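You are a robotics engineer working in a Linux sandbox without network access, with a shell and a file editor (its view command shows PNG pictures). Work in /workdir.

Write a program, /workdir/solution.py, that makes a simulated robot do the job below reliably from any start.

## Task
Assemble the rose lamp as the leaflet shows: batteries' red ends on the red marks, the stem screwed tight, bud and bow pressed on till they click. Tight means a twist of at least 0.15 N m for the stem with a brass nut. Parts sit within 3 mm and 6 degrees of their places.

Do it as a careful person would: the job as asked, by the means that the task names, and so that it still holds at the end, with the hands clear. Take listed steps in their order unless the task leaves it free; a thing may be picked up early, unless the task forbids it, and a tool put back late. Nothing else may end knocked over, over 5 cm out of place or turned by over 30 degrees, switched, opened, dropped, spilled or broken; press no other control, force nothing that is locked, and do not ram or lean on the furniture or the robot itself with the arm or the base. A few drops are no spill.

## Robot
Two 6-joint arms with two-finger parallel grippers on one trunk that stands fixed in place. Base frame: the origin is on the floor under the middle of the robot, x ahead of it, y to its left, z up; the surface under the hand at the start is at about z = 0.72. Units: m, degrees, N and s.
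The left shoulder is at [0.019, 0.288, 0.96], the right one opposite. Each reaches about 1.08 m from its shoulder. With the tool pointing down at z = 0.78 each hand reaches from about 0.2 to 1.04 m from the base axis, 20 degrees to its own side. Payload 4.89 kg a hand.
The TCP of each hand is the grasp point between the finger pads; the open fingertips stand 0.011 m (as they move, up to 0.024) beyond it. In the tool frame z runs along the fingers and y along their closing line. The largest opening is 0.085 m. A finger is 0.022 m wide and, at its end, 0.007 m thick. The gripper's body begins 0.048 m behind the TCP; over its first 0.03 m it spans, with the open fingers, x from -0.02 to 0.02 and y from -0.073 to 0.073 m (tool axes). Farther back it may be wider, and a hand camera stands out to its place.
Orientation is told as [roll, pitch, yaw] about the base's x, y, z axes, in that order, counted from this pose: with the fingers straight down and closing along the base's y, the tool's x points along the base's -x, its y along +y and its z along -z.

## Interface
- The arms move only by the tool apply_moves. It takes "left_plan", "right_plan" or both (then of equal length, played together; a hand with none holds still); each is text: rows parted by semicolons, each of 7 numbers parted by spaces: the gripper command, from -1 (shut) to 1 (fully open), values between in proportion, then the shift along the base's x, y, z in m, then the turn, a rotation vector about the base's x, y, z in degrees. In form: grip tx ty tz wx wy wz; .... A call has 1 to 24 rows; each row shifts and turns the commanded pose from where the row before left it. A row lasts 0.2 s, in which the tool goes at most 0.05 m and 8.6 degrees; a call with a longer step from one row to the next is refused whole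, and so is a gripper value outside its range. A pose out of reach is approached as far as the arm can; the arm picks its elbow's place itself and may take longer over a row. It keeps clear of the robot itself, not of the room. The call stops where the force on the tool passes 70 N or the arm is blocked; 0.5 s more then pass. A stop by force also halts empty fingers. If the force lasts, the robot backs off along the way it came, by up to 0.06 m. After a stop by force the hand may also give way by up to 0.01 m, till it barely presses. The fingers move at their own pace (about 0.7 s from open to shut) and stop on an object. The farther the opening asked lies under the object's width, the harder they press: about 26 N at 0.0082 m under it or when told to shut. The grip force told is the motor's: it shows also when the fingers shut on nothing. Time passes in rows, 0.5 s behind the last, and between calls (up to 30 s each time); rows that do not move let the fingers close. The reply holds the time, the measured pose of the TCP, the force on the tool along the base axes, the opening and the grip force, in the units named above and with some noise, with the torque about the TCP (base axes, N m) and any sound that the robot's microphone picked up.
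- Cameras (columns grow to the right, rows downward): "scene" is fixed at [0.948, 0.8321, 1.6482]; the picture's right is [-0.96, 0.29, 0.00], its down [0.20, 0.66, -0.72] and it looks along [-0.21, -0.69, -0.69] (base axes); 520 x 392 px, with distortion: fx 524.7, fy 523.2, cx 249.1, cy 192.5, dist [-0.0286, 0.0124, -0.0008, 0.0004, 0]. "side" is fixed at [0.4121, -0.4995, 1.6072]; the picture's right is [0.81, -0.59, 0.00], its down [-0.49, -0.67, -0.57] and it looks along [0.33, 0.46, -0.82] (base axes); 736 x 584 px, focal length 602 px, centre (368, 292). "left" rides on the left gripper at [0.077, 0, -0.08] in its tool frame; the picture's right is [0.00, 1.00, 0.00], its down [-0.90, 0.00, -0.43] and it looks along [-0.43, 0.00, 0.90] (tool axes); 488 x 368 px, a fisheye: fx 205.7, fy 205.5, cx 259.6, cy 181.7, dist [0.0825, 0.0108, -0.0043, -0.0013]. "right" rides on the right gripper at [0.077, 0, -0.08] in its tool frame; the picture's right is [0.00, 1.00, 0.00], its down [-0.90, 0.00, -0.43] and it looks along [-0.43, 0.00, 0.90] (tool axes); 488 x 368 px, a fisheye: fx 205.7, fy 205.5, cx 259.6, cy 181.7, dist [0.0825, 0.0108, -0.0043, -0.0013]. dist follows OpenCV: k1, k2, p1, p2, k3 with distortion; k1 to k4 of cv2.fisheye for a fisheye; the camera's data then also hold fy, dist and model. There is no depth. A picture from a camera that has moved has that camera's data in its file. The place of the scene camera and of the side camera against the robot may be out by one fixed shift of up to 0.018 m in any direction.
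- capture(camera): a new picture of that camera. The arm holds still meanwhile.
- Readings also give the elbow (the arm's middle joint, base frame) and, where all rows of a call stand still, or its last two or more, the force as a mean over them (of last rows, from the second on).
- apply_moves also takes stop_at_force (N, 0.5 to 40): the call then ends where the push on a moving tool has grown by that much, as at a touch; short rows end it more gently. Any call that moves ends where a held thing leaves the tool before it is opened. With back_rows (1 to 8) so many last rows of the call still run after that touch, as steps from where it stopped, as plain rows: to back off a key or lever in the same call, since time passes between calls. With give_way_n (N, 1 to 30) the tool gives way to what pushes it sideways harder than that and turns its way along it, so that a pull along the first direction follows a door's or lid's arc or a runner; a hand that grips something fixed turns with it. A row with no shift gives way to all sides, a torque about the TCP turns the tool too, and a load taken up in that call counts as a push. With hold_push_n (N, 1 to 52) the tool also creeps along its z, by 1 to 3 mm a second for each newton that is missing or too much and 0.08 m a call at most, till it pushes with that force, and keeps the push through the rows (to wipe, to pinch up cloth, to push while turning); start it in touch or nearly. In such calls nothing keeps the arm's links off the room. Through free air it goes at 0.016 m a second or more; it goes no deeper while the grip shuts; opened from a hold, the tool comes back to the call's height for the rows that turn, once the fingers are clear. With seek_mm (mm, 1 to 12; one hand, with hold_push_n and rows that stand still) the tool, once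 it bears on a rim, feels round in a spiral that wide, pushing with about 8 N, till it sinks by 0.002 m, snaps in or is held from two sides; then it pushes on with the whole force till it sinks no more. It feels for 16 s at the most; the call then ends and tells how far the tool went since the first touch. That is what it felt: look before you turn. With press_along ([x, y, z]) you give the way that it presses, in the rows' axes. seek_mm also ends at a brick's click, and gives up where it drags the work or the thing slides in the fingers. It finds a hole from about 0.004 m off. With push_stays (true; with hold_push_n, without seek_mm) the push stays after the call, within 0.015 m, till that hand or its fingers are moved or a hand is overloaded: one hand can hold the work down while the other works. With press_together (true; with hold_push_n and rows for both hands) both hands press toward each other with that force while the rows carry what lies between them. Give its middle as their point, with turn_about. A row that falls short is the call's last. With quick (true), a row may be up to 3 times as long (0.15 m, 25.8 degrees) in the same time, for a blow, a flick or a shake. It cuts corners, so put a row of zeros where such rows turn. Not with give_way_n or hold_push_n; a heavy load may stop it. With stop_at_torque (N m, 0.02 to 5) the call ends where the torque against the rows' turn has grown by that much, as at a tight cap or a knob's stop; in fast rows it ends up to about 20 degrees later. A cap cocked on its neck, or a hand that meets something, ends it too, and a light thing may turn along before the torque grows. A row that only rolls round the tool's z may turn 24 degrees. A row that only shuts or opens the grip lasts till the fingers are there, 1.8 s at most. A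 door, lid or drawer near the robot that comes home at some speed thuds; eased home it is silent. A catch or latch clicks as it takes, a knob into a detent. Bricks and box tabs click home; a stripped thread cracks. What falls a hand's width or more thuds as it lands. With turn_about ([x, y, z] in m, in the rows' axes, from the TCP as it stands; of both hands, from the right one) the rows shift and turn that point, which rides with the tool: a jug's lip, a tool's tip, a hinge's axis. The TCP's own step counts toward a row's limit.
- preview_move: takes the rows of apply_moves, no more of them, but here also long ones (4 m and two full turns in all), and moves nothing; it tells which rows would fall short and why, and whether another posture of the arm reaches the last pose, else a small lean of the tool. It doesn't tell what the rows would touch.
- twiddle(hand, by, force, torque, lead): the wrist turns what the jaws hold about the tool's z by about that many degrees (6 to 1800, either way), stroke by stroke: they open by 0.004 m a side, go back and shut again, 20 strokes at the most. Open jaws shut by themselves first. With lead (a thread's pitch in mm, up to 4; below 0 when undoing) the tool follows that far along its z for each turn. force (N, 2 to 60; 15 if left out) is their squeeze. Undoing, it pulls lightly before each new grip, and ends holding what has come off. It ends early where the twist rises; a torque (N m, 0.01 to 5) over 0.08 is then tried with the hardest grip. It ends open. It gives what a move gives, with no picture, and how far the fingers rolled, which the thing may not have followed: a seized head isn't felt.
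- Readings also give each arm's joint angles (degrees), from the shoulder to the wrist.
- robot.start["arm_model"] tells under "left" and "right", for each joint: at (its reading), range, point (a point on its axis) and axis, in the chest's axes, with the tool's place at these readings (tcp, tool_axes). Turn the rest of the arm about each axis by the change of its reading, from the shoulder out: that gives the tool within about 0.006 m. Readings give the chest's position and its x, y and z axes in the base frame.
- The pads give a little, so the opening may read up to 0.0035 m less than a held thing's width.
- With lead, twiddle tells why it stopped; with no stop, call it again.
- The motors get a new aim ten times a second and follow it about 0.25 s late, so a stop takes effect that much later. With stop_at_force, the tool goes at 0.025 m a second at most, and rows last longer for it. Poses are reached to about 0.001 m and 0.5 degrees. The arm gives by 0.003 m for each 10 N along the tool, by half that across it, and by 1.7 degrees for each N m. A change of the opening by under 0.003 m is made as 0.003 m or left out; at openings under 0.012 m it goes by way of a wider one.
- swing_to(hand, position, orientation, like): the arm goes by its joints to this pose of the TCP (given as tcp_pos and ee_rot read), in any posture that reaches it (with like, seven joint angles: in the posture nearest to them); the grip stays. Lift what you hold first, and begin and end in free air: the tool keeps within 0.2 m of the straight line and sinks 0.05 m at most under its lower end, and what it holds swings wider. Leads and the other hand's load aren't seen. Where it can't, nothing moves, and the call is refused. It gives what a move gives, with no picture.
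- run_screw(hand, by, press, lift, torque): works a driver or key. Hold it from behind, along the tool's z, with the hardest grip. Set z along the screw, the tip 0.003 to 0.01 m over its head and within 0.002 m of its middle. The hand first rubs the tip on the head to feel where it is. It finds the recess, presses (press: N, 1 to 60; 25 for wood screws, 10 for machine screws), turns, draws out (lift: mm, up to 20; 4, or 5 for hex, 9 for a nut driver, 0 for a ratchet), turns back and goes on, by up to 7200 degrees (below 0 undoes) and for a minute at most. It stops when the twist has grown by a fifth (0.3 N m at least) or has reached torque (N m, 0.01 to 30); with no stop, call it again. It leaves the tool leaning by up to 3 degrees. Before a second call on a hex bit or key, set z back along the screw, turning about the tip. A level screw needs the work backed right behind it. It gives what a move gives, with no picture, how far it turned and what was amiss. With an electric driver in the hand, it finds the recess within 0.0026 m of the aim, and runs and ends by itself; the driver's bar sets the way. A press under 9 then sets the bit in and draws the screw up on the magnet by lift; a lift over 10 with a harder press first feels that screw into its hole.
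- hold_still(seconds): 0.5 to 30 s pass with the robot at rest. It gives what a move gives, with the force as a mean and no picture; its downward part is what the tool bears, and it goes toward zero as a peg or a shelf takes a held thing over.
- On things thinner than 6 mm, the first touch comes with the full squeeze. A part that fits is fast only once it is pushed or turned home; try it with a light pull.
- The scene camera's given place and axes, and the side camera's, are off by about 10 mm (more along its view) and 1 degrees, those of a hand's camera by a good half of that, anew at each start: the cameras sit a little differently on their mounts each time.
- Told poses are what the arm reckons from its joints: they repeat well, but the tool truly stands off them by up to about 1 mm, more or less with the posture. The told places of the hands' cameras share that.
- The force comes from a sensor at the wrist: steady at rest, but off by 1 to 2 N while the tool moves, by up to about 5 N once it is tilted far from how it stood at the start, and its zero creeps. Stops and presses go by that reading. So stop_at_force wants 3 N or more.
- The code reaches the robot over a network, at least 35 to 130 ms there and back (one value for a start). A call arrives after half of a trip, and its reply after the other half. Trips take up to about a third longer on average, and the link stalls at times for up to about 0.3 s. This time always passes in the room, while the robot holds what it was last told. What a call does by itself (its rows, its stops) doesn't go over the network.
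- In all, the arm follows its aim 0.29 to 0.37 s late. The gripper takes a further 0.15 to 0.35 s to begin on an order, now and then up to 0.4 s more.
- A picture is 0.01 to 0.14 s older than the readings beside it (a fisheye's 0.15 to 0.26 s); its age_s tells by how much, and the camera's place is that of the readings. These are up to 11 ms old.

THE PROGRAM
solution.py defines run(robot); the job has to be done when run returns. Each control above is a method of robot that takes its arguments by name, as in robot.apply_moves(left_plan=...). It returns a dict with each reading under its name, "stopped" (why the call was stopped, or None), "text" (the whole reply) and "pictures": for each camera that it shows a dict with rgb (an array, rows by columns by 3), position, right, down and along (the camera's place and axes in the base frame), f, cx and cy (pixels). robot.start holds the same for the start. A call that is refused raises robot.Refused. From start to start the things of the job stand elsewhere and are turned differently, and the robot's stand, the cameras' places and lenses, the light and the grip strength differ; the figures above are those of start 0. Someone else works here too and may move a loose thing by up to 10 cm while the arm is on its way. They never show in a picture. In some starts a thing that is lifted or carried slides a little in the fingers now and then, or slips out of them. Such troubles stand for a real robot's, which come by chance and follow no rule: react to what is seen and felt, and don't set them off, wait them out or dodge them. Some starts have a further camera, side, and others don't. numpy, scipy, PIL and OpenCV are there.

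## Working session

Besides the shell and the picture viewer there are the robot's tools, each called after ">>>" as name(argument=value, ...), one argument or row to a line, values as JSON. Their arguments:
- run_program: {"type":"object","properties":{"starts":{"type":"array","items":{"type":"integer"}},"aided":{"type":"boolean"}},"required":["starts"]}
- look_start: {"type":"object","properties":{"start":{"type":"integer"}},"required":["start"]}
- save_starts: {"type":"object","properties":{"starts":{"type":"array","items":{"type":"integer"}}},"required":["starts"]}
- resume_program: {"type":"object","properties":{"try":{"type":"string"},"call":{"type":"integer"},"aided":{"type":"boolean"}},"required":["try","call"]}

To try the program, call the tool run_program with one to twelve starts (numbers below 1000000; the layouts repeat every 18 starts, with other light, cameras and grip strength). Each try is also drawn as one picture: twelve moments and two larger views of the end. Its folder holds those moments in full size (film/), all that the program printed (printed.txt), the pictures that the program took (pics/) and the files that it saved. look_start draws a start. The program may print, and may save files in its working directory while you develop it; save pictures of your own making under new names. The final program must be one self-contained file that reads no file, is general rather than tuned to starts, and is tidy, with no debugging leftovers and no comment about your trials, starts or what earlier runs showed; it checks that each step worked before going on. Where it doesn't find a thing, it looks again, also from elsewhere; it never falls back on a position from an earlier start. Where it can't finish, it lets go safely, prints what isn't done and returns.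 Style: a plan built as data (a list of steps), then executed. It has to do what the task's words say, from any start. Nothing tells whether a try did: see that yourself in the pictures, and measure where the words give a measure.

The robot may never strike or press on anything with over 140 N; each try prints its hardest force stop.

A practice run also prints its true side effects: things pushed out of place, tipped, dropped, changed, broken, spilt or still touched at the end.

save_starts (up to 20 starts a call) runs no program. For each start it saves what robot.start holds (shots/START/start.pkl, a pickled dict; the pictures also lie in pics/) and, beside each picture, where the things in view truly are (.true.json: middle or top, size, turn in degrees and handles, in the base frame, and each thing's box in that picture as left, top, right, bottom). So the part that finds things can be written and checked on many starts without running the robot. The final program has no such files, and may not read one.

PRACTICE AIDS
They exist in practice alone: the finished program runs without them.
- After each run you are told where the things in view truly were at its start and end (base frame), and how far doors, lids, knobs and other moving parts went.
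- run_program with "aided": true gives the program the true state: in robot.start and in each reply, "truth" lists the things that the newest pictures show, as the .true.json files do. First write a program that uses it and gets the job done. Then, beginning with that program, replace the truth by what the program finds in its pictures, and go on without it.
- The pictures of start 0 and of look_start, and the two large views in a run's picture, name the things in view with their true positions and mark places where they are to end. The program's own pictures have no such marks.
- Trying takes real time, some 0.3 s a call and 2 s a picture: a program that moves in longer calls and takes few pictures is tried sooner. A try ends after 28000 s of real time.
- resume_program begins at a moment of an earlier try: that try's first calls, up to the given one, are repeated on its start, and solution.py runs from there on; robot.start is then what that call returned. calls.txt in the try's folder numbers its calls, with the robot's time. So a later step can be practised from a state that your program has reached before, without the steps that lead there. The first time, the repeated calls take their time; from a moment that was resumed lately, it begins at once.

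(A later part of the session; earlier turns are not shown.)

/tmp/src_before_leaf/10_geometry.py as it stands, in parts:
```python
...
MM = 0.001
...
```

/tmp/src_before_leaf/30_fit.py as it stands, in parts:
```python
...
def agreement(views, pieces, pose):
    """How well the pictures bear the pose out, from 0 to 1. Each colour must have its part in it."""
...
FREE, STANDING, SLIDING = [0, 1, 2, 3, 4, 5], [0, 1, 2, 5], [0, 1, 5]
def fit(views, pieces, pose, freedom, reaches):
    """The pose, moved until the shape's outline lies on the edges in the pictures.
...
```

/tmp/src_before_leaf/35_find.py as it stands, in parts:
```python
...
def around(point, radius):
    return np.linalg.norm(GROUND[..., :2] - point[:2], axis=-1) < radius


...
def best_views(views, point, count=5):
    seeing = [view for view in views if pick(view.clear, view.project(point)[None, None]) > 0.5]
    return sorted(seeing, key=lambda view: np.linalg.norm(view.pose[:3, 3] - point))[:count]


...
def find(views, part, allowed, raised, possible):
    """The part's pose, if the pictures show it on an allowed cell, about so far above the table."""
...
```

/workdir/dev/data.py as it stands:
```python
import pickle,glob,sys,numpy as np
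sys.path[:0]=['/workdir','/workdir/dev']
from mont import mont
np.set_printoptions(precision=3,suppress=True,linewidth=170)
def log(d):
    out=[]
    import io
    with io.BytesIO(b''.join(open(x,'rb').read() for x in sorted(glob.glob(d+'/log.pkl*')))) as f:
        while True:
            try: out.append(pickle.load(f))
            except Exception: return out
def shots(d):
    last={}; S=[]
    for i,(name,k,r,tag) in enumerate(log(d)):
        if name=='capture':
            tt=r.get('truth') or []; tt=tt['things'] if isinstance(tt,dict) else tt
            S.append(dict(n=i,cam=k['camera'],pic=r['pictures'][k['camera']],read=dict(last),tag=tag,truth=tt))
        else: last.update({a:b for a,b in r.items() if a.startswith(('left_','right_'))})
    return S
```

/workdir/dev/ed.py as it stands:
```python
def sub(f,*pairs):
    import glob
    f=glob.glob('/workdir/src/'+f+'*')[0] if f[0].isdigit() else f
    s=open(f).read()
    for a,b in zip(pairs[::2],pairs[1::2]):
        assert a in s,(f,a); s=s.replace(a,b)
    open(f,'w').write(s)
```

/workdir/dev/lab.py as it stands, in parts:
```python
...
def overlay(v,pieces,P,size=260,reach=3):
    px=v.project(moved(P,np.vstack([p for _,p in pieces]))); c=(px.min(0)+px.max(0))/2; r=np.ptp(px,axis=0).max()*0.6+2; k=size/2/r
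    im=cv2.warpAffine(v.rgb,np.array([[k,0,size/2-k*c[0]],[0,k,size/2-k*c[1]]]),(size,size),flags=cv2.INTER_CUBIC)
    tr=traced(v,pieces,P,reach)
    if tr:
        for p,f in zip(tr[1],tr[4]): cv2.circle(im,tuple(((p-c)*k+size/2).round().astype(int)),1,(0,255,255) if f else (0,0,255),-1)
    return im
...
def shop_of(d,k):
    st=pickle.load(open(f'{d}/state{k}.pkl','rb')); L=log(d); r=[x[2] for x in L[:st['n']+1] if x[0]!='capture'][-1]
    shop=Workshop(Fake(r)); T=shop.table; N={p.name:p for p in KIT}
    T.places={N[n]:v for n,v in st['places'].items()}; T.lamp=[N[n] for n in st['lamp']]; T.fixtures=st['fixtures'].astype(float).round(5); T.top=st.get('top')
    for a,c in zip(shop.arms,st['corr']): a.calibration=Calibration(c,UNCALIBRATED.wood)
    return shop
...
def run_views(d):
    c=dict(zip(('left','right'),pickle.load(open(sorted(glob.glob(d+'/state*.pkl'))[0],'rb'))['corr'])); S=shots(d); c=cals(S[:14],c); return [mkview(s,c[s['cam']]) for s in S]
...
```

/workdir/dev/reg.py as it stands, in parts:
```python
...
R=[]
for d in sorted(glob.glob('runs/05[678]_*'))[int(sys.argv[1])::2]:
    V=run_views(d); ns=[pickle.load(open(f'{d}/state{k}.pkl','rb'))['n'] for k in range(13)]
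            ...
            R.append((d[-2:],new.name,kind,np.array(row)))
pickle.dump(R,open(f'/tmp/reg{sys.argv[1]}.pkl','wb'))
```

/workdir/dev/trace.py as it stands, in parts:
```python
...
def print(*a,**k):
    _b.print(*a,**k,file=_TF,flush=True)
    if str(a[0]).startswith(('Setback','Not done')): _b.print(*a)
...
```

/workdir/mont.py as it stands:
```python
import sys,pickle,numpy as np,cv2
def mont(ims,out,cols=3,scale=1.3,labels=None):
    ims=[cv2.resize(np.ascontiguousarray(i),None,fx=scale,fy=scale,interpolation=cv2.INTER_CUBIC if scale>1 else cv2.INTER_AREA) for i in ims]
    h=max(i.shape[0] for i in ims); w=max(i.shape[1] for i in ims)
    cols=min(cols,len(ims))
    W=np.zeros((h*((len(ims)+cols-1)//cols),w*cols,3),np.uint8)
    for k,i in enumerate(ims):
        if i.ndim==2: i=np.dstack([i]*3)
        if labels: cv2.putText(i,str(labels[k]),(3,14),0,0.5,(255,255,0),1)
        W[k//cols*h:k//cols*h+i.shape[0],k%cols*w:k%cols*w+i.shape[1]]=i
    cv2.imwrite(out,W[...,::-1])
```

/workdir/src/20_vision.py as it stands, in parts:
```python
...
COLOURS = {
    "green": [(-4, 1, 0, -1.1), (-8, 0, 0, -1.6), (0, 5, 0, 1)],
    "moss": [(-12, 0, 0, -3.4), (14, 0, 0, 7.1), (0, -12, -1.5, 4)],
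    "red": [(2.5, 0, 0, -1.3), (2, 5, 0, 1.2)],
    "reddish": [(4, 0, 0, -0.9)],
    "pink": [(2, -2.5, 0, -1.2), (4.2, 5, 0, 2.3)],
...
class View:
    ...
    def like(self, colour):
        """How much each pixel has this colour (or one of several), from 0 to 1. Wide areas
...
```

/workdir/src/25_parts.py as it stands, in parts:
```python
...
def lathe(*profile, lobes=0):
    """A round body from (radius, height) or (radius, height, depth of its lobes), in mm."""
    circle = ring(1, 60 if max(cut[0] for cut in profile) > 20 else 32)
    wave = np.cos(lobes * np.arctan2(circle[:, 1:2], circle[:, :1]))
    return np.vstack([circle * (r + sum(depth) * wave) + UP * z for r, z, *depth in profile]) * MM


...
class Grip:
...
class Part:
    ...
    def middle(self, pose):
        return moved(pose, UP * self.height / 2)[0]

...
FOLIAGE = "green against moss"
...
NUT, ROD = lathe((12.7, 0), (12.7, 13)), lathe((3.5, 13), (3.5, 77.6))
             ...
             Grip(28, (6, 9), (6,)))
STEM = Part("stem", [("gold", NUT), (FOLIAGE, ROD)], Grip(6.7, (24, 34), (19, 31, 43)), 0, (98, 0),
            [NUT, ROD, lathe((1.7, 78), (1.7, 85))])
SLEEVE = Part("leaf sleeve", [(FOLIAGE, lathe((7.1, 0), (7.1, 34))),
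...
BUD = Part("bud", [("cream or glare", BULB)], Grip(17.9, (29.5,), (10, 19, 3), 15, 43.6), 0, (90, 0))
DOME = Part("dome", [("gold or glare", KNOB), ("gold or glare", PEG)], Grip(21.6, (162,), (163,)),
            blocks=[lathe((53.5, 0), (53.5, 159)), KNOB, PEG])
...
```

```bash
cd /workdir; X="==" W=140 ./tl 061_start106 "Done: put the cover" "Done: screw" | awk '/feel/{n++; if(n>3&&n<38)next} {print}' | head -40; ./py - <<'E'
from lab import *
R=sum((pickle.load(open(f'/tmp/reg{i}.pkl','rb')) for i in (0,1)),[])
X=sorted((round(r[3][1,3],2),r[0]) for r in R if r[1:3]==('stem','last')); print([(float(a),b) for a,b in X]); ims=[]
for _,s in X[:3]+X[-1:]:
    d=glob.glob(f'runs/05[678]_start{s}')[0]; V=run_views(d); n=pickle.load(open(f'{d}/state4.pkl','rb'))['n']
    W=[v for v in V if v.s['n']<=n and v.s['tag'].endswith('locate')][-3:]
    c=np.array([t for v in W for t in v.s['truth'] if 'brass' in t['name']][0]['centre']); p=find(W,STEM,around(c,.02),0,lambda p:True)
    print(s,(STEM.middle(p)-c)/MM,[round(float(agreement([v],STEM.pieces,p)),2) for v in W])
    row=[overlay(v,STEM.pieces,p,220) for v in W]
    for v in W: v.rgb=np.uint8(np.dstack([v.like('gold'),v.like(FOLIAGE),v.like('glare')])*255); row.append(overlay(v,STEM.pieces,p,220))
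    ims.append(np.hstack(row))
cv2.imwrite('v/a.png',np.vstack(ims)[...,::-1])
E
```

```text
Done: put the cover in.
 241 locate stem [0.5912 0.2737 0.7285] tilt 98 | err [ 0.2 -0.3 0.5] 98
 241 grasp left relay lean 0 tilt 48 open 0.023 roll 61 cost 0.03
 253 took 0.0068 seen-hold [ 0.1 -4. -0.1]
 259 feel False [-0.3 -0.2 -0.7] [-2.8 0.9 1.7]
 260 feel True [-0.1 -0. 9.9] [-2.5 1. 3. ]
 262 put [0.609 0.299 0.832] tilt 50
 271 locate stem [0.6093 0.3183 0.7625] tilt 0 | err [0.3 0.3 0.5] 0
 271 grasp left direct tilt 0 open 0.023 roll 4 cost 0.00
 284 took 0.0068 seen-hold [ 1.5 0.2 -0. ]
 287 sight cover [0.7543 0.0691 0.7515] tilt 0 | err [ 0.3 0.1 -0.5] 0 cam [-0.01 -0. 0.21] a 0.92 drift [ 0.5 -0.2 0. ] 
 held stem [0.8284 0.0466 0.8555] tilt 0 | err [ 0.4 -0.4 2.5] 0
 294 feel True [-0.6 -0.1 17.1] [-1. 0.7 0.4]
 469 feel True [ 0.7 0.3 18.2] [-0.7 0.4 0.4]
 474 feel True [ 0.1 0.2 18.3] [-0.5 0.7 0.2]
Setback at 'screw the stem on': the stem does not find its way in.
 482 feel False [ 0.3 -0.2 -0.1] [-0.5 0.6 -0.5]
 483 feel True [ 0.6 0.1 13.5] [-0.8 0.6 0.5]
 485 put [ 0.782 -0.044 0.841] tilt 0
 497 locate stem [ 0.7816 -0.0446 0.7625] tilt 0 | err [-0.4 -0.6 0.5] 0
 497 grasp right direct tilt 0 open 0.023 roll -0 cost 0.00
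 510 took 0.0068 seen-hold [ 0.1 0.2 -0. ]
 513 sight cover [0.7561 0.0693 0.7515] tilt 0 | err [ 0.1 -0.7 -0.5] 0 cam [0. 0. 0.19] a 0.86 drift [ 0.8 0.4 -0. ] 
 held stem [0.83 0.0534 0.8559] tilt 0 | err [-0. -0.6 -0.1] 0
 518 feel True [-0.4 -0.1 15.1] [ 0.3 -0.4 0. ]
 >> 519 959.0 ['fingers rolled: 715.0']
 >> 522 1014.0 ['fingers rolled: 715.0']
 >> 527 1071.0 ['fingers rolled: 715.0']
 533 sight cover [0.7555 0.0685 0.7515] tilt 0 | err [ 0.5 -0.5 -0.5] 0 cam [0. 0. 0.26] a 0.91
 540 feel True [ 0.5 -0. 6.2] [0.4 0.2 0.6]
 541 secure True excess -0.8
Done: screw the stem on.
[(0.48, '79'), (0.54, '72'), (0.55, '83'), (0.56, '84'), (0.57, '81'), (0.59, '74'), (0.59, '85'), (0.61, '76'), (0.61, '87'), (0.62, '78'), (0.63, '82'), (0.64, '75'), (0.64, '88'), (0.64, '89'), (0.65, '80'), (0.67, '77'), (0.69, '86'), (0.75, '73')]
79 [0.693 0.705 0.5  ] [0.26, 0.61, 0.46]
72 [0.172 0.632 0.5  ] [0.21, 0.67, 0.64]
83 [ 0.287 -1.182  0.5  ] [0.45, 0.57, 0.53]
73 [0.541 0.032 0.5  ] [0.66, 0.73, 0.73]
```

View /workdir/v/a.png

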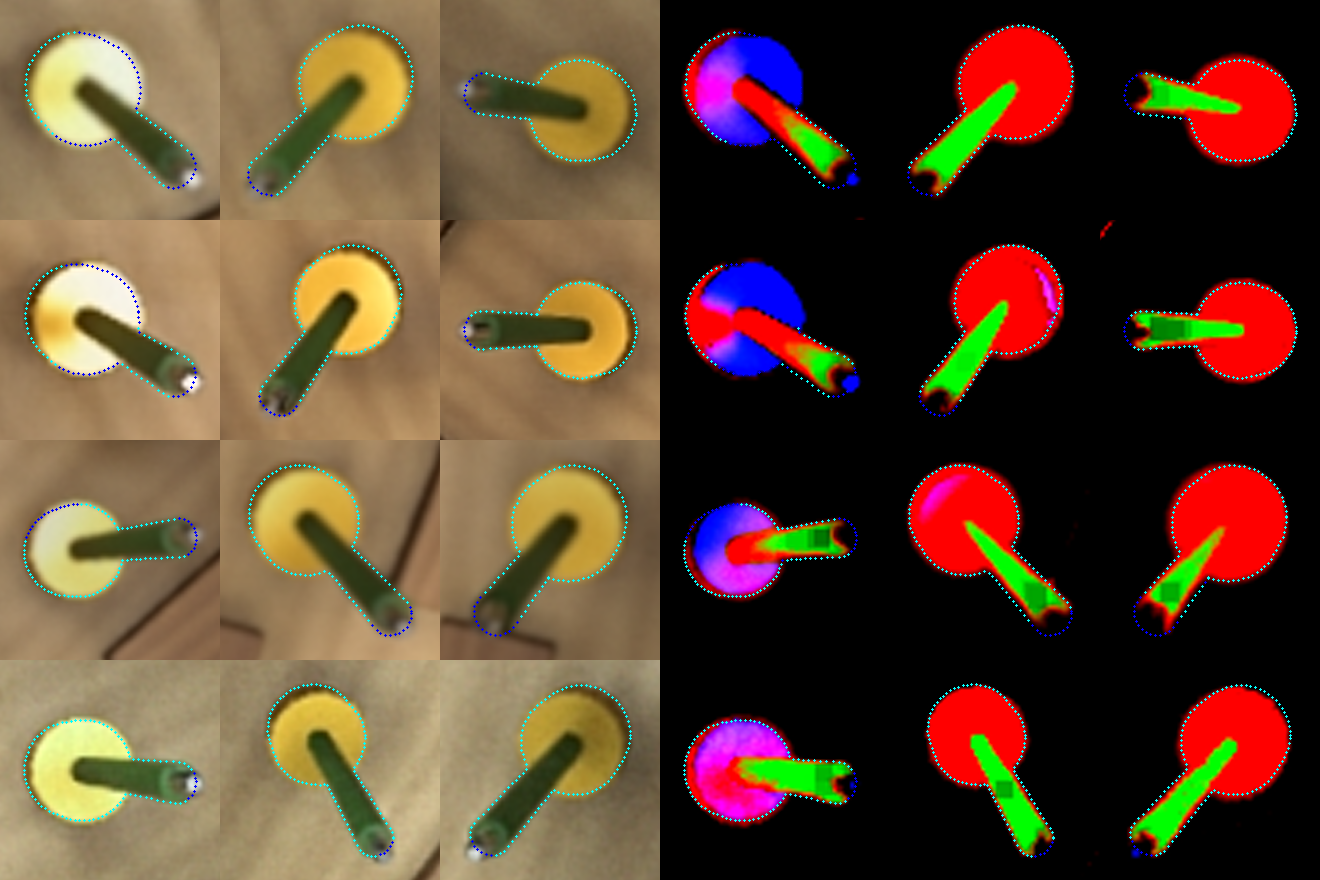

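```bash
cd /workdir; cat > dev/reg2.py <<'E'
from lab import *
import sys,dataclasses
R=[]
alts=[dataclasses.replace(STEM,pieces=[(a,NUT),(b,ROD)]) for a,b in (('gold',FOLIAGE),('gold or glare',FOLIAGE),('gold or glare','green or dark against moss'),('gold or glare','green or olive against moss'))]
COLOURS['olive']=[(-8,0,0,-0.6),(0,5,0,0.2),(0,0,-5,-2.2)]
for d in sorted(glob.glob('runs/05[678]_*')+glob.glob('runs/061*'))[int(sys.argv[1])::2]:
    V=run_views(d); ns=[pickle.load(open(f'{d}/state{k}.pkl','rb'))['n'] for k in range(5)]; k=4
    S=[v for v in V if ns[k-1]<v.s['n']<=ns[k]]; L=[v for v in S if v.s['tag'].endswith('locate')]
    for kind,W in (('survey',V[:14]),('first',L[:3]),('last',L[-3:])):
        c=np.array([t for v in W for t in v.s['truth'] if 'brass' in t['name']][0]['centre']); row=[]
        for part in alts:
            p=find(W,part,around(c,2 if kind=='survey' else .25),0,lambda p:True)
            x=[np.nan]*3 if p is None else [np.linalg.norm(part.middle(p)-c)/MM,agreement(best_views(W,c),part.pieces,p),np.median([agreement([v],part.pieces,p) for v in best_views(W,c,3)])]; dr=sh=np.nan
            if kind=='last' and p is not None:
                h,g=[v for v in S if v.s['tag'].endswith('take')][-2:]; a=[v for v in S if v.s['n']>g.s['n']][0]
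                sh=agreement([h],part.pieces,fit([h],part.pieces,p,SLIDING,(6,4,3)))
                e=a.tool@np.linalg.inv(g.tool)@fit([g],part.pieces,p,SLIDING,(6,4,3,3)); dr=abs((fit([a],part.pieces,e,SLIDING,(8,5,3,3))-e)[:3,3]@a.tool[:3,0]/MM)
            row.append(x+[sh,dr])
        R.append((d[-2:],kind,np.array(row)))
pickle.dump(R,open(f'/tmp/reg{sys.argv[1]}.pkl','wb'))
E
OMP_NUM_THREADS=1 ./py dev/reg2.py 0 & OMP_NUM_THREADS=1 ./py dev/reg2.py 1; wait; ./py -W ignore - <<'E'
from data import *
R=sum((pickle.load(open(f'/tmp/reg{i}.pkl','rb')) for i in (0,1)),[])
for kind in ('survey','first','last'):
    X=np.array([r[2] for r in R if r[1]==kind]); print(kind,'missing',np.isnan(X[:,:,0]).sum(0))
    for j,n in enumerate(('err','agree','median','shows','drift')[:5 if kind=='last' else 3]): print('  ',n,np.nanmin(X[:,:,j],0),np.nanmean(X[:,:,j],0),np.nanmax(X[:,:,j],0))
E
```

```text
survey missing [0 0 0 0]
   err [0.162 0.162 0.082 0.107] [0.95  0.95  0.936 0.987] [2.099 2.1   2.282 2.499]
   agree [0.677 0.683 0.68  0.68 ] [0.833 0.84  0.814 0.827] [0.891 0.901 0.892 0.894]
   median [0.692 0.71  0.668 0.703] [0.782 0.786 0.766 0.774] [0.84  0.841 0.836 0.839]
first missing [0 0 0 0]
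   err [0.16  0.164 0.111 0.12 ] [0.827 0.822 0.857 0.86 ] [1.531 1.501 1.619 1.565]
   agree [0.682 0.691 0.507 0.664] [0.841 0.846 0.678 0.822] [0.896 0.901 0.833 0.878]
   median [0.713 0.713 0.481 0.683] [0.82  0.829 0.673 0.806] [0.89  0.895 0.849 0.883]
last missing [0 0 0 0]
   err [0.503 0.508 0.515 0.51 ] [1.055 1.067 1.036 1.038] [5.415 5.658 5.239 5.354]
   agree [0.476 0.56  0.615 0.625] [0.626 0.663 0.72  0.726] [0.754 0.755 0.811 0.792]
   median [0.46  0.514 0.557 0.585] [0.639 0.637 0.693 0.697] [0.741 0.75  0.793 0.778]
   shows [0.611 0.611 0.254 0.707] [0.729 0.73  0.769 0.789] [0.786 0.79  0.841 0.855]
   drift [0.029 0.007 0.017 0.003] [0.388 0.455 0.426 0.416] [1.181 1.181 1.296 1.283]
```

```bash
cd /workdir; ./py - <<'E'
from ed import sub
sub('20','''    "red": [(2.5''','''    "olive": [(-8, 0, 0, -0.6), (0, 5, 0, 0.2), (0, 0, -5, -2.2)],
    "red": [(2.5''')
sub('25','''STEM = Part("stem", [("gold", NUT), (FOLIAGE, ROD)], Grip(6.7, (24, 34), (19, 31, 43)), 0, (98, 0),
            [NUT, ROD, lathe((1.7, 78), (1.7, 85))])''','''STEM = Part("stem", [("gold or glare", NUT), ("olive or " + FOLIAGE, ROD)],
            Grip(6.7, (24, 34), (19, 31, 43)), 0, (98, 0), [NUT, ROD, lathe((1.7, 78), (1.7, 85))])''')
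from data import *
R=sum((pickle.load(open(f'/tmp/reg{i}.pkl','rb')) for i in (0,1)),[])
print([r[0] for r in R if r[2][0,0]>3])
E
for s in $(./py -c "
from data import *
R=sum((pickle.load(open(f'/tmp/reg{i}.pkl','rb')) for i in (0,1)),[])
print(*[r[0] for r in R if r[2][0,0]>3])"); do X="held\|==\|feel\|>>" ./tl "0[56][1678]_start*$s" "Done: put the cover" "Done: screw"; done; ./py - <<'E'
from lab import *
V=[v for v in run_views('runs/059_start102') if v.s['n']>190]
T=[t for v in V for t in v.s['truth'] if 'battery' in t['name']]; print({(tuple(t['centre']),t['tilt']) for t in T})
E
```

```text
['88']
Done: put the cover in.
 312 locate stem [0.5921 0.274 0.7285] tilt 98 | err [1.1 0. 0.5] 98
 312 grasp left relay lean 0 tilt 48 open 0.023 roll 61 cost 0.03
 324 took 0.0068 seen-hold [-0.3 -3.3 0.3]
 335 put [0.625 0.268 0.833] tilt 50
 344 locate stem [0.6099 0.2764 0.7625] tilt 0 | err [0.9 0.4 0.5] 0
 344 grasp right direct tilt 0 open 0.023 roll 5 cost 0.00
 359 took 0.0068 seen-hold [ 0.9 -0. 0. ]
 362 sight cover [0.7526 0.0704 0.7517] tilt 0 | err [-0.4 0.4 -0.3] 0 cam [-0. -0. 0.19] a 0.84 drift [0.3 0.4 0. ] 
 383 sight cover [0.752 0.072 0.7517] tilt 0 | err [ 0. 0. -0.3] 0 cam [ 0. -0. 0.27] a 0.84
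 391 secure True excess -0.5
Done: screw the stem on.
{((0.666, -0.412, 0.745), 90), ((0.773, -0.189, 0.735), 135)}
```

```bash
cd /workdir; ./mk final; cp solution.py dev/final_063.py
```

```text
(no output)
```

>>> run_program(
  starts=[114,115,116,117,118,119],
)

```text
start 114: the program ran to its end; ended at 1853 s after 908 calls; force stops 0; side effects: none; picture: runs/063_start114/film.png
truly, at the start (base frame, m): round lamp base middle [0.751, -0.001, 0.745], turned -69.0 degrees; white battery with a red end middle [0.69, -0.046, 0.727], turned 99.0 degrees; white battery with a red end middle [0.62, 0.168, 0.727], turned 151.0 degrees; moss green cover middle [0.799, -0.176, 0.729], turned -89.0 degrees; sleeve with two leaves middle [0.582, 0.043, 0.737], turned -93.0 degrees; pale green calyx middle [0.738, 0.144, 0.738], turned 126.0 degrees; wide red petal cup middle [0.885, 0.312, 0.737], turned 136.0 degrees; narrow pink petal cup middle [0.801, 0.322, 0.739], turned 170.0 degrees; clear dome middle [0.653, -0.293, 0.813], turned 120.0 degrees; stem with a brass nut middle [0.6, 0.213, 0.728], turned 169.0 degrees; cream light bud middle [0.825, 0.118, 0.729], turned 43.0 degrees; purple rosette bow middle [0.689, -0.15, 0.732], turned -63.0 degrees; gold grooved post middle [0.735, 0.355, 0.812], turned -180.0 degrees; yellow posy middle [0.68, 0.355, 0.754], turned -90.0 degrees; gold grooved post middle [0.735, 0.435, 0.812], turned -180.0 degrees; white name card middle [0.62, 0.395, 0.745], turned -90.0 degrees
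truly, at the end (base frame, m): round lamp base middle [0.749, 0.002, 0.745], turned -79.0 degrees; white battery with a red end middle [0.721, -0.004, 0.735], turned -79.0 degrees; white battery with a red end middle [0.776, 0.007, 0.735], turned 101.0 degrees; moss green cover middle [0.749, 0.002, 0.752], turned -85.0 degrees; sleeve with two leaves middle [0.749, 0.002, 0.791], turned -76.0 degrees; pale green calyx middle [0.748, 0.004, 0.816], turned 116.0 degrees; wide red petal cup middle [0.749, 0.002, 0.839], turned 118.0 degrees; narrow pink petal cup middle [0.749, 0.002, 0.849], turned 67.0 degrees; clear dome middle [0.749, 0.002, 0.84], turned -97.0 degrees; stem with a brass nut middle [0.749, 0.002, 0.803], turned -56.0 degrees; cream light bud middle [0.749, 0.002, 0.861], turned -108.0 degrees; purple rosette bow middle [0.749, 0.002, 0.939], turned -93.0 degrees; pink flower crown middle [0.62, 0.6, 0.751], turned -90.0 degrees; white name card middle [0.62, 0.395, 0.745], turned -90.0 degrees; yellow posy middle [0.68, 0.435, 0.754], turned -90.0 degrees; folded teal t-shirt middle [0.7, -0.522, 0.751], turned -89.0 degrees
Done: find the parts.
Done: lay in the first battery.
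Done: lay in the second battery.
Done: put the cover in.
Done: screw the stem on.
Done: tighten the stem.
Done: slide the leaf sleeve on.
Done: slide the calyx on.
Done: slide the red cup on.
Done: slide the pink cup on.
Done: press the bud on.
Done: put the dome on.
Done: press the bow on.

start 115: the program ran to its end; ended at 1869 s after 928 calls; force stops 0; side effects: none; picture: runs/063_start115/film.png
truly, at the start (base frame, m): round lamp base middle [0.841, -0.133, 0.745], turned -86.0 degrees; white battery with a red end middle [0.723, -0.114, 0.727], turned -90.0 degrees; white battery with a red end middle [0.662, 0.011, 0.727], turned -167.0 degrees; moss green cover middle [0.852, -0.369, 0.729], turned -171.0 degrees; sleeve with two leaves middle [0.647, 0.089, 0.737], turned -28.0 degrees; pale green calyx middle [0.864, 0.063, 0.729], turned 130.0 degrees; wide red petal cup middle [0.676, 0.175, 0.737], turned 63.0 degrees; narrow pink petal cup middle [0.679, -0.077, 0.745], turned -89.0 degrees; clear dome middle [0.699, -0.357, 0.813], turned 30.0 degrees; stem with a brass nut middle [0.769, 0.098, 0.739], turned -47.0 degrees; cream light bud middle [0.701, -0.209, 0.729], turned 174.0 degrees; purple rosette bow middle [0.831, -0.244, 0.732], turned -167.0 degrees; gold grooved post middle [0.785, 0.255, 0.812], turned -180.0 degrees; yellow posy middle [0.73, 0.255, 0.754], turned -90.0 degrees; white name card middle [0.67, 0.295, 0.745], turned -90.0 degrees; gold grooved post middle [0.785, 0.335, 0.812], turned -180.0 degrees
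truly, at the end (base frame, m): round lamp base middle [0.84, -0.135, 0.745], turned -95.0 degrees; white battery with a red end middle [0.812, -0.133, 0.735], turned -95.0 degrees; white battery with a red end middle [0.868, -0.138, 0.735], turned 85.0 degrees; moss green cover middle [0.84, -0.135, 0.752], turned -164.0 degrees; sleeve with two leaves middle [0.84, -0.135, 0.791], turned -45.0 degrees; pale green calyx middle [0.838, -0.135, 0.816], turned 161.0 degrees; wide red petal cup middle [0.84, -0.135, 0.839], turned 75.0 degrees; narrow pink petal cup middle [0.84, -0.136, 0.849], turned -127.0 degrees; clear dome middle [0.841, -0.135, 0.84], turned -75.0 degrees; stem with a brass nut middle [0.84, -0.135, 0.803], turned 160.0 degrees; cream light bud middle [0.84, -0.135, 0.861], turned -98.0 degrees; purple rosette bow middle [0.841, -0.135, 0.939], turned -168.0 degrees; pink flower crown middle [0.67, 0.5, 0.751], turned -90.0 degrees; white name card middle [0.67, 0.295, 0.745], turned -90.0 degrees; yellow posy middle [0.73, 0.335, 0.754], turned -90.0 degrees; folded teal t-shirt middle [0.75, -0.622, 0.751], turned -89.0 degrees
Done: find the parts.
Done: lay in the first battery.
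Done: lay in the second battery.
Done: put the cover in.
Done: screw the stem on.
Done: tighten the stem.
Done: slide the leaf sleeve on.
Done: slide the calyx on.
Done: slide the red cup on.
Done: slide the pink cup on.
Done: press the bud on.
Done: put the dome on.
Done: press the bow on.

start 116: the program ran to its end; ended at 1844 s after 925 calls; force stops 0; side effects: none; picture: runs/063_start116/film.png
truly, at the start (base frame, m): round lamp base middle [0.77, -0.049, 0.745], turned -92.0 degrees; white battery with a red end middle [0.644, -0.169, 0.727], turned -143.0 degrees; white battery with a red end middle [0.701, 0.066, 0.727], turned 87.0 degrees; moss green cover middle [0.845, -0.2, 0.729], turned -90.0 degrees; sleeve with two leaves middle [0.663, 0.151, 0.737], turned 93.0 degrees; pale green calyx middle [0.627, -0.035, 0.728], turned -94.0 degrees; wide red petal cup middle [0.654, 0.24, 0.737], turned -174.0 degrees; narrow pink petal cup middle [0.764, 0.142, 0.749], turned -134.0 degrees; clear dome middle [0.73, -0.285, 0.813], turned -90.0 degrees; stem with a brass nut middle [0.891, -0.022, 0.728], turned 148.0 degrees; cream light bud middle [0.607, 0.132, 0.729], turned 169.0 degrees; purple rosette bow middle [0.633, -0.241, 0.732], turned -80.0 degrees; yellow posy middle [0.73, 0.355, 0.754], turned -90.0 degrees; white name card middle [0.67, 0.395, 0.745], turned -90.0 degrees; gold grooved post middle [0.785, 0.355, 0.812], turned -180.0 degrees; yellow posy middle [0.73, 0.435, 0.754], turned -90.0 degrees
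truly, at the end (base frame, m): round lamp base middle [0.771, -0.052, 0.745], turned -109.0 degrees; white battery with a red end middle [0.798, -0.061, 0.735], turned 71.0 degrees; white battery with a red end middle [0.745, -0.043, 0.735], turned -109.0 degrees; moss green cover middle [0.772, -0.053, 0.752], turned -94.0 degrees; sleeve with two leaves middle [0.771, -0.053, 0.791], turned 75.0 degrees; pale green calyx middle [0.772, -0.054, 0.816], turned -56.0 degrees; wide red petal cup middle [0.771, -0.052, 0.839], turned -137.0 degrees; narrow pink petal cup middle [0.771, -0.052, 0.849], turned -83.0 degrees; clear dome middle [0.772, -0.053, 0.84], turned 59.0 degrees; stem with a brass nut middle [0.771, -0.052, 0.803], turned -44.0 degrees; cream light bud middle [0.771, -0.052, 0.861], turned -156.0 degrees; purple rosette bow middle [0.772, -0.053, 0.939], turned -93.0 degrees; pink flower crown middle [0.67, 0.6, 0.751], turned -90.0 degrees; white name card middle [0.67, 0.395, 0.745], turned -90.0 degrees; yellow posy middle [0.73, 0.435, 0.754], turned -90.0 degrees; folded teal t-shirt middle [0.75, -0.522, 0.751], turned -89.0 degrees
Done: find the parts.
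Setback at 'lay in the first battery': the first battery has moved.
Done: lay in the first battery.
Done: lay in the second battery.
Done: put the cover in.
Done: screw the stem on.
Done: tighten the stem.
Done: slide the leaf sleeve on.
Done: slide the calyx on.
Done: slide the red cup on.
Done: slide the pink cup on.
Done: press the bud on.
Done: put the dome on.
Done: press the bow on.

start 117: the program ran to its end; ended at 2100 s after 1032 calls; force stops 0; side effects: none; picture: runs/063_start117/film.png
truly, at the start (base frame, m): round lamp base middle [0.765, -0.211, 0.745], turned -88.0 degrees; white battery with a red end middle [0.597, -0.019, 0.727], turned 45.0 degrees; white battery with a red end middle [0.854, -0.172, 0.727], turned 88.0 degrees; moss green cover middle [0.764, -0.351, 0.729], turned -83.0 degrees; sleeve with two leaves middle [0.631, -0.147, 0.743], turned 173.0 degrees; pale green calyx middle [0.644, -0.341, 0.728], turned 36.0 degrees; wide red petal cup middle [0.821, 0.06, 0.739], turned 79.0 degrees; narrow pink petal cup middle [0.793, 0.209, 0.739], turned 127.0 degrees; clear dome middle [0.623, -0.445, 0.813], turned 3.0 degrees; stem with a brass nut middle [0.764, -0.067, 0.739], turned -24.0 degrees; cream light bud middle [0.682, -0.276, 0.729], turned 129.0 degrees; purple rosette bow middle [0.815, -0.452, 0.732], turned 98.0 degrees; gold grooved post middle [0.735, 0.205, 0.812], turned -180.0 degrees; yellow posy middle [0.68, 0.205, 0.754], turned -90.0 degrees; white name card middle [0.62, 0.245, 0.745], turned -90.0 degrees; gold grooved post middle [0.735, 0.285, 0.812], turned -180.0 degrees
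truly, at the end (base frame, m): round lamp base middle [0.765, -0.211, 0.745], turned -95.0 degrees; white battery with a red end middle [0.736, -0.209, 0.735], turned -95.0 degrees; white battery with a red end middle [0.793, -0.214, 0.735], turned 85.0 degrees; moss green cover middle [0.765, -0.212, 0.752], turned -74.0 degrees; sleeve with two leaves middle [0.764, -0.211, 0.791], turned -159.0 degrees; pale green calyx middle [0.766, -0.21, 0.816], turned 49.0 degrees; wide red petal cup middle [0.765, -0.211, 0.839], turned 44.0 degrees; narrow pink petal cup middle [0.764, -0.211, 0.849], turned 101.0 degrees; clear dome middle [0.766, -0.21, 0.84], turned 17.0 degrees; stem with a brass nut middle [0.765, -0.211, 0.803], turned -35.0 degrees; cream light bud middle [0.765, -0.211, 0.861], turned -73.0 degrees; purple rosette bow middle [0.766, -0.21, 0.939], turned 117.0 degrees; pink flower crown middle [0.62, 0.45, 0.751], turned -90.0 degrees; red lettered panel middle [0.618, 0.705, 0.759], turned -90.0 degrees; folded teal t-shirt middle [0.7, -0.672, 0.751], turned -89.0 degrees; yellow posy middle [0.68, 0.285, 0.754], turned -90.0 degrees
Done: find the parts.
Done: lay in the first battery.
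Done: lay in the second battery.
Done: put the cover in.
Done: screw the stem on.
Done: tighten the stem.
Done: slide the leaf sleeve on.
Done: slide the calyx on.
Done: slide the red cup on.
Done: slide the pink cup on.
Done: press the bud on.
Done: put the dome on.
Done: press the bow on.

start 118: the program ran to its end; ended at 2166 s after 1097 calls; force stops 0; side effects: none; picture: runs/063_start118/film.png
truly, at the start (base frame, m): round lamp base middle [0.837, -0.147, 0.745], turned -101.0 degrees; white battery with a red end middle [0.772, -0.052, 0.727], turned 174.0 degrees; white battery with a red end middle [0.683, 0.003, 0.727], turned -25.0 degrees; moss green cover middle [0.843, -0.332, 0.729], turned -124.0 degrees; sleeve with two leaves middle [0.875, 0.092, 0.737], turned 166.0 degrees; pale green calyx middle [0.672, 0.042, 0.728], turned 162.0 degrees; wide red petal cup middle [0.658, 0.142, 0.737], turned -135.0 degrees; narrow pink petal cup middle [0.834, -0.023, 0.749], turned -6.0 degrees; clear dome middle [0.684, -0.381, 0.813], turned -85.0 degrees; stem with a brass nut middle [0.885, 0.183, 0.729], turned -130.0 degrees; cream light bud middle [0.626, -0.126, 0.729], turned -146.0 degrees; purple rosette bow middle [0.721, -0.272, 0.732], turned -73.0 degrees; gold grooved post middle [0.785, 0.335, 0.812], turned -180.0 degrees; gold grooved post middle [0.785, 0.255, 0.812], turned -180.0 degrees; yellow posy middle [0.73, 0.335, 0.754], turned -90.0 degrees; yellow posy middle [0.73, 0.255, 0.754], turned -90.0 degrees
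truly, at the end (base frame, m): round lamp base middle [0.839, -0.146, 0.745], turned -108.0 degrees; white battery with a red end middle [0.866, -0.154, 0.735], turned 72.0 degrees; white battery with a red end middle [0.813, -0.138, 0.735], turned -108.0 degrees; moss green cover middle [0.84, -0.146, 0.752], turned -145.0 degrees; sleeve with two leaves middle [0.839, -0.147, 0.791], turned 162.0 degrees; pale green calyx middle [0.838, -0.145, 0.816], turned 145.0 degrees; wide red petal cup middle [0.84, -0.146, 0.839], turned 174.0 degrees; narrow pink petal cup middle [0.84, -0.146, 0.849], turned -91.0 degrees; clear dome middle [0.84, -0.146, 0.84], turned 174.0 degrees; stem with a brass nut middle [0.839, -0.146, 0.803], turned 92.0 degrees; cream light bud middle [0.839, -0.146, 0.861], turned -125.0 degrees; purple rosette bow middle [0.84, -0.146, 0.939], turned 177.0 degrees; pink flower crown middle [0.67, 0.5, 0.751], turned -90.0 degrees; white name card middle [0.67, 0.295, 0.745], turned -90.0 degrees; yellow posy middle [0.73, 0.335, 0.754], turned -90.0 degrees; folded teal t-shirt middle [0.75, -0.622, 0.751], turned -89.0 degrees
Done: find the parts.
Setback at 'lay in the first battery': the first battery has moved.
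Setback at 'lay in the first battery': the first battery was not found.
Done: lay in the first battery.
Done: lay in the second battery.
Done: put the cover in.
Done: screw the stem on.
Done: tighten the stem.
Done: slide the leaf sleeve on.
Done: slide the calyx on.
Done: slide the red cup on.
Done: slide the pink cup on.
Done: press the bud on.
Done: put the dome on.
Setback at 'press the bow on': the bow has slid in the fingers.
Done: press the bow on.

start 119: the program ran to its end; ended at 1968 s after 962 calls; force stops 0; side effects: none; picture: runs/063_start119/film.png
truly, at the start (base frame, m): round lamp base middle [0.881, -0.101, 0.745], turned -91.0 degrees; white battery with a red end middle [0.681, -0.002, 0.727], turned -76.0 degrees; white battery with a red end middle [0.78, -0.03, 0.727], turned -134.0 degrees; moss green cover middle [0.895, -0.25, 0.729], turned -90.0 degrees; sleeve with two leaves middle [0.791, 0.096, 0.747], turned 118.0 degrees; pale green calyx middle [0.691, 0.169, 0.728], turned 154.0 degrees; wide red petal cup middle [0.875, 0.153, 0.747], turned 149.0 degrees; narrow pink petal cup middle [0.709, 0.078, 0.739], turned 132.0 degrees; clear dome middle [0.756, -0.317, 0.813], turned 168.0 degrees; stem with a brass nut middle [0.89, 0.278, 0.728], turned 177.0 degrees; cream light bud middle [0.763, 0.22, 0.739], turned -88.0 degrees; purple rosette bow middle [0.774, -0.166, 0.732], turned 85.0 degrees; gold grooved post middle [0.835, 0.305, 0.812], turned -180.0 degrees; white name card middle [0.72, 0.345, 0.745], turned -90.0 degrees; gold grooved post middle [0.835, 0.385, 0.812], turned -180.0 degrees; yellow posy middle [0.78, 0.305, 0.754], turned -90.0 degrees
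truly, at the end (base frame, m): round lamp base middle [0.882, -0.098, 0.745], turned -94.0 degrees; white battery with a red end middle [0.91, -0.1, 0.735], turned 86.0 degrees; white battery with a red end middle [0.854, -0.097, 0.735], turned -94.0 degrees; moss green cover middle [0.882, -0.098, 0.752], turned -78.0 degrees; sleeve with two leaves middle [0.882, -0.098, 0.791], turned 102.0 degrees; pale green calyx middle [0.88, -0.098, 0.816], turned 162.0 degrees; wide red petal cup middle [0.881, -0.098, 0.839], turned 72.0 degrees; narrow pink petal cup middle [0.882, -0.098, 0.849], turned 54.0 degrees; clear dome middle [0.882, -0.098, 0.84], turned 30.0 degrees; stem with a brass nut middle [0.882, -0.098, 0.803], turned 22.0 degrees; cream light bud middle [0.882, -0.098, 0.861], turned 179.0 degrees; purple rosette bow middle [0.882, -0.098, 0.939], turned 42.0 degrees; pink flower crown middle [0.72, 0.55, 0.751], turned -90.0 degrees; white name card middle [0.72, 0.345, 0.745], turned -90.0 degrees; yellow posy middle [0.78, 0.385, 0.754], turned -90.0 degrees
Done: find the parts.
Done: lay in the first battery.
Done: lay in the second battery.
Done: put the cover in.
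Done: screw the stem on.
Done: tighten the stem.
Done: slide the leaf sleeve on.
Done: slide the calyx on.
Done: slide the red cup on.
Done: slide the pink cup on.
Done: press the bud on.
Done: put the dome on.
Done: press the bow on.
```

```bash
cd /workdir; cmp solution.py dev/final_063.py && echo same; ls runs | tail -8
```

```text
same
061_start97
062_start91
063_start114
063_start115
063_start116
063_start117
063_start118
063_start119
```

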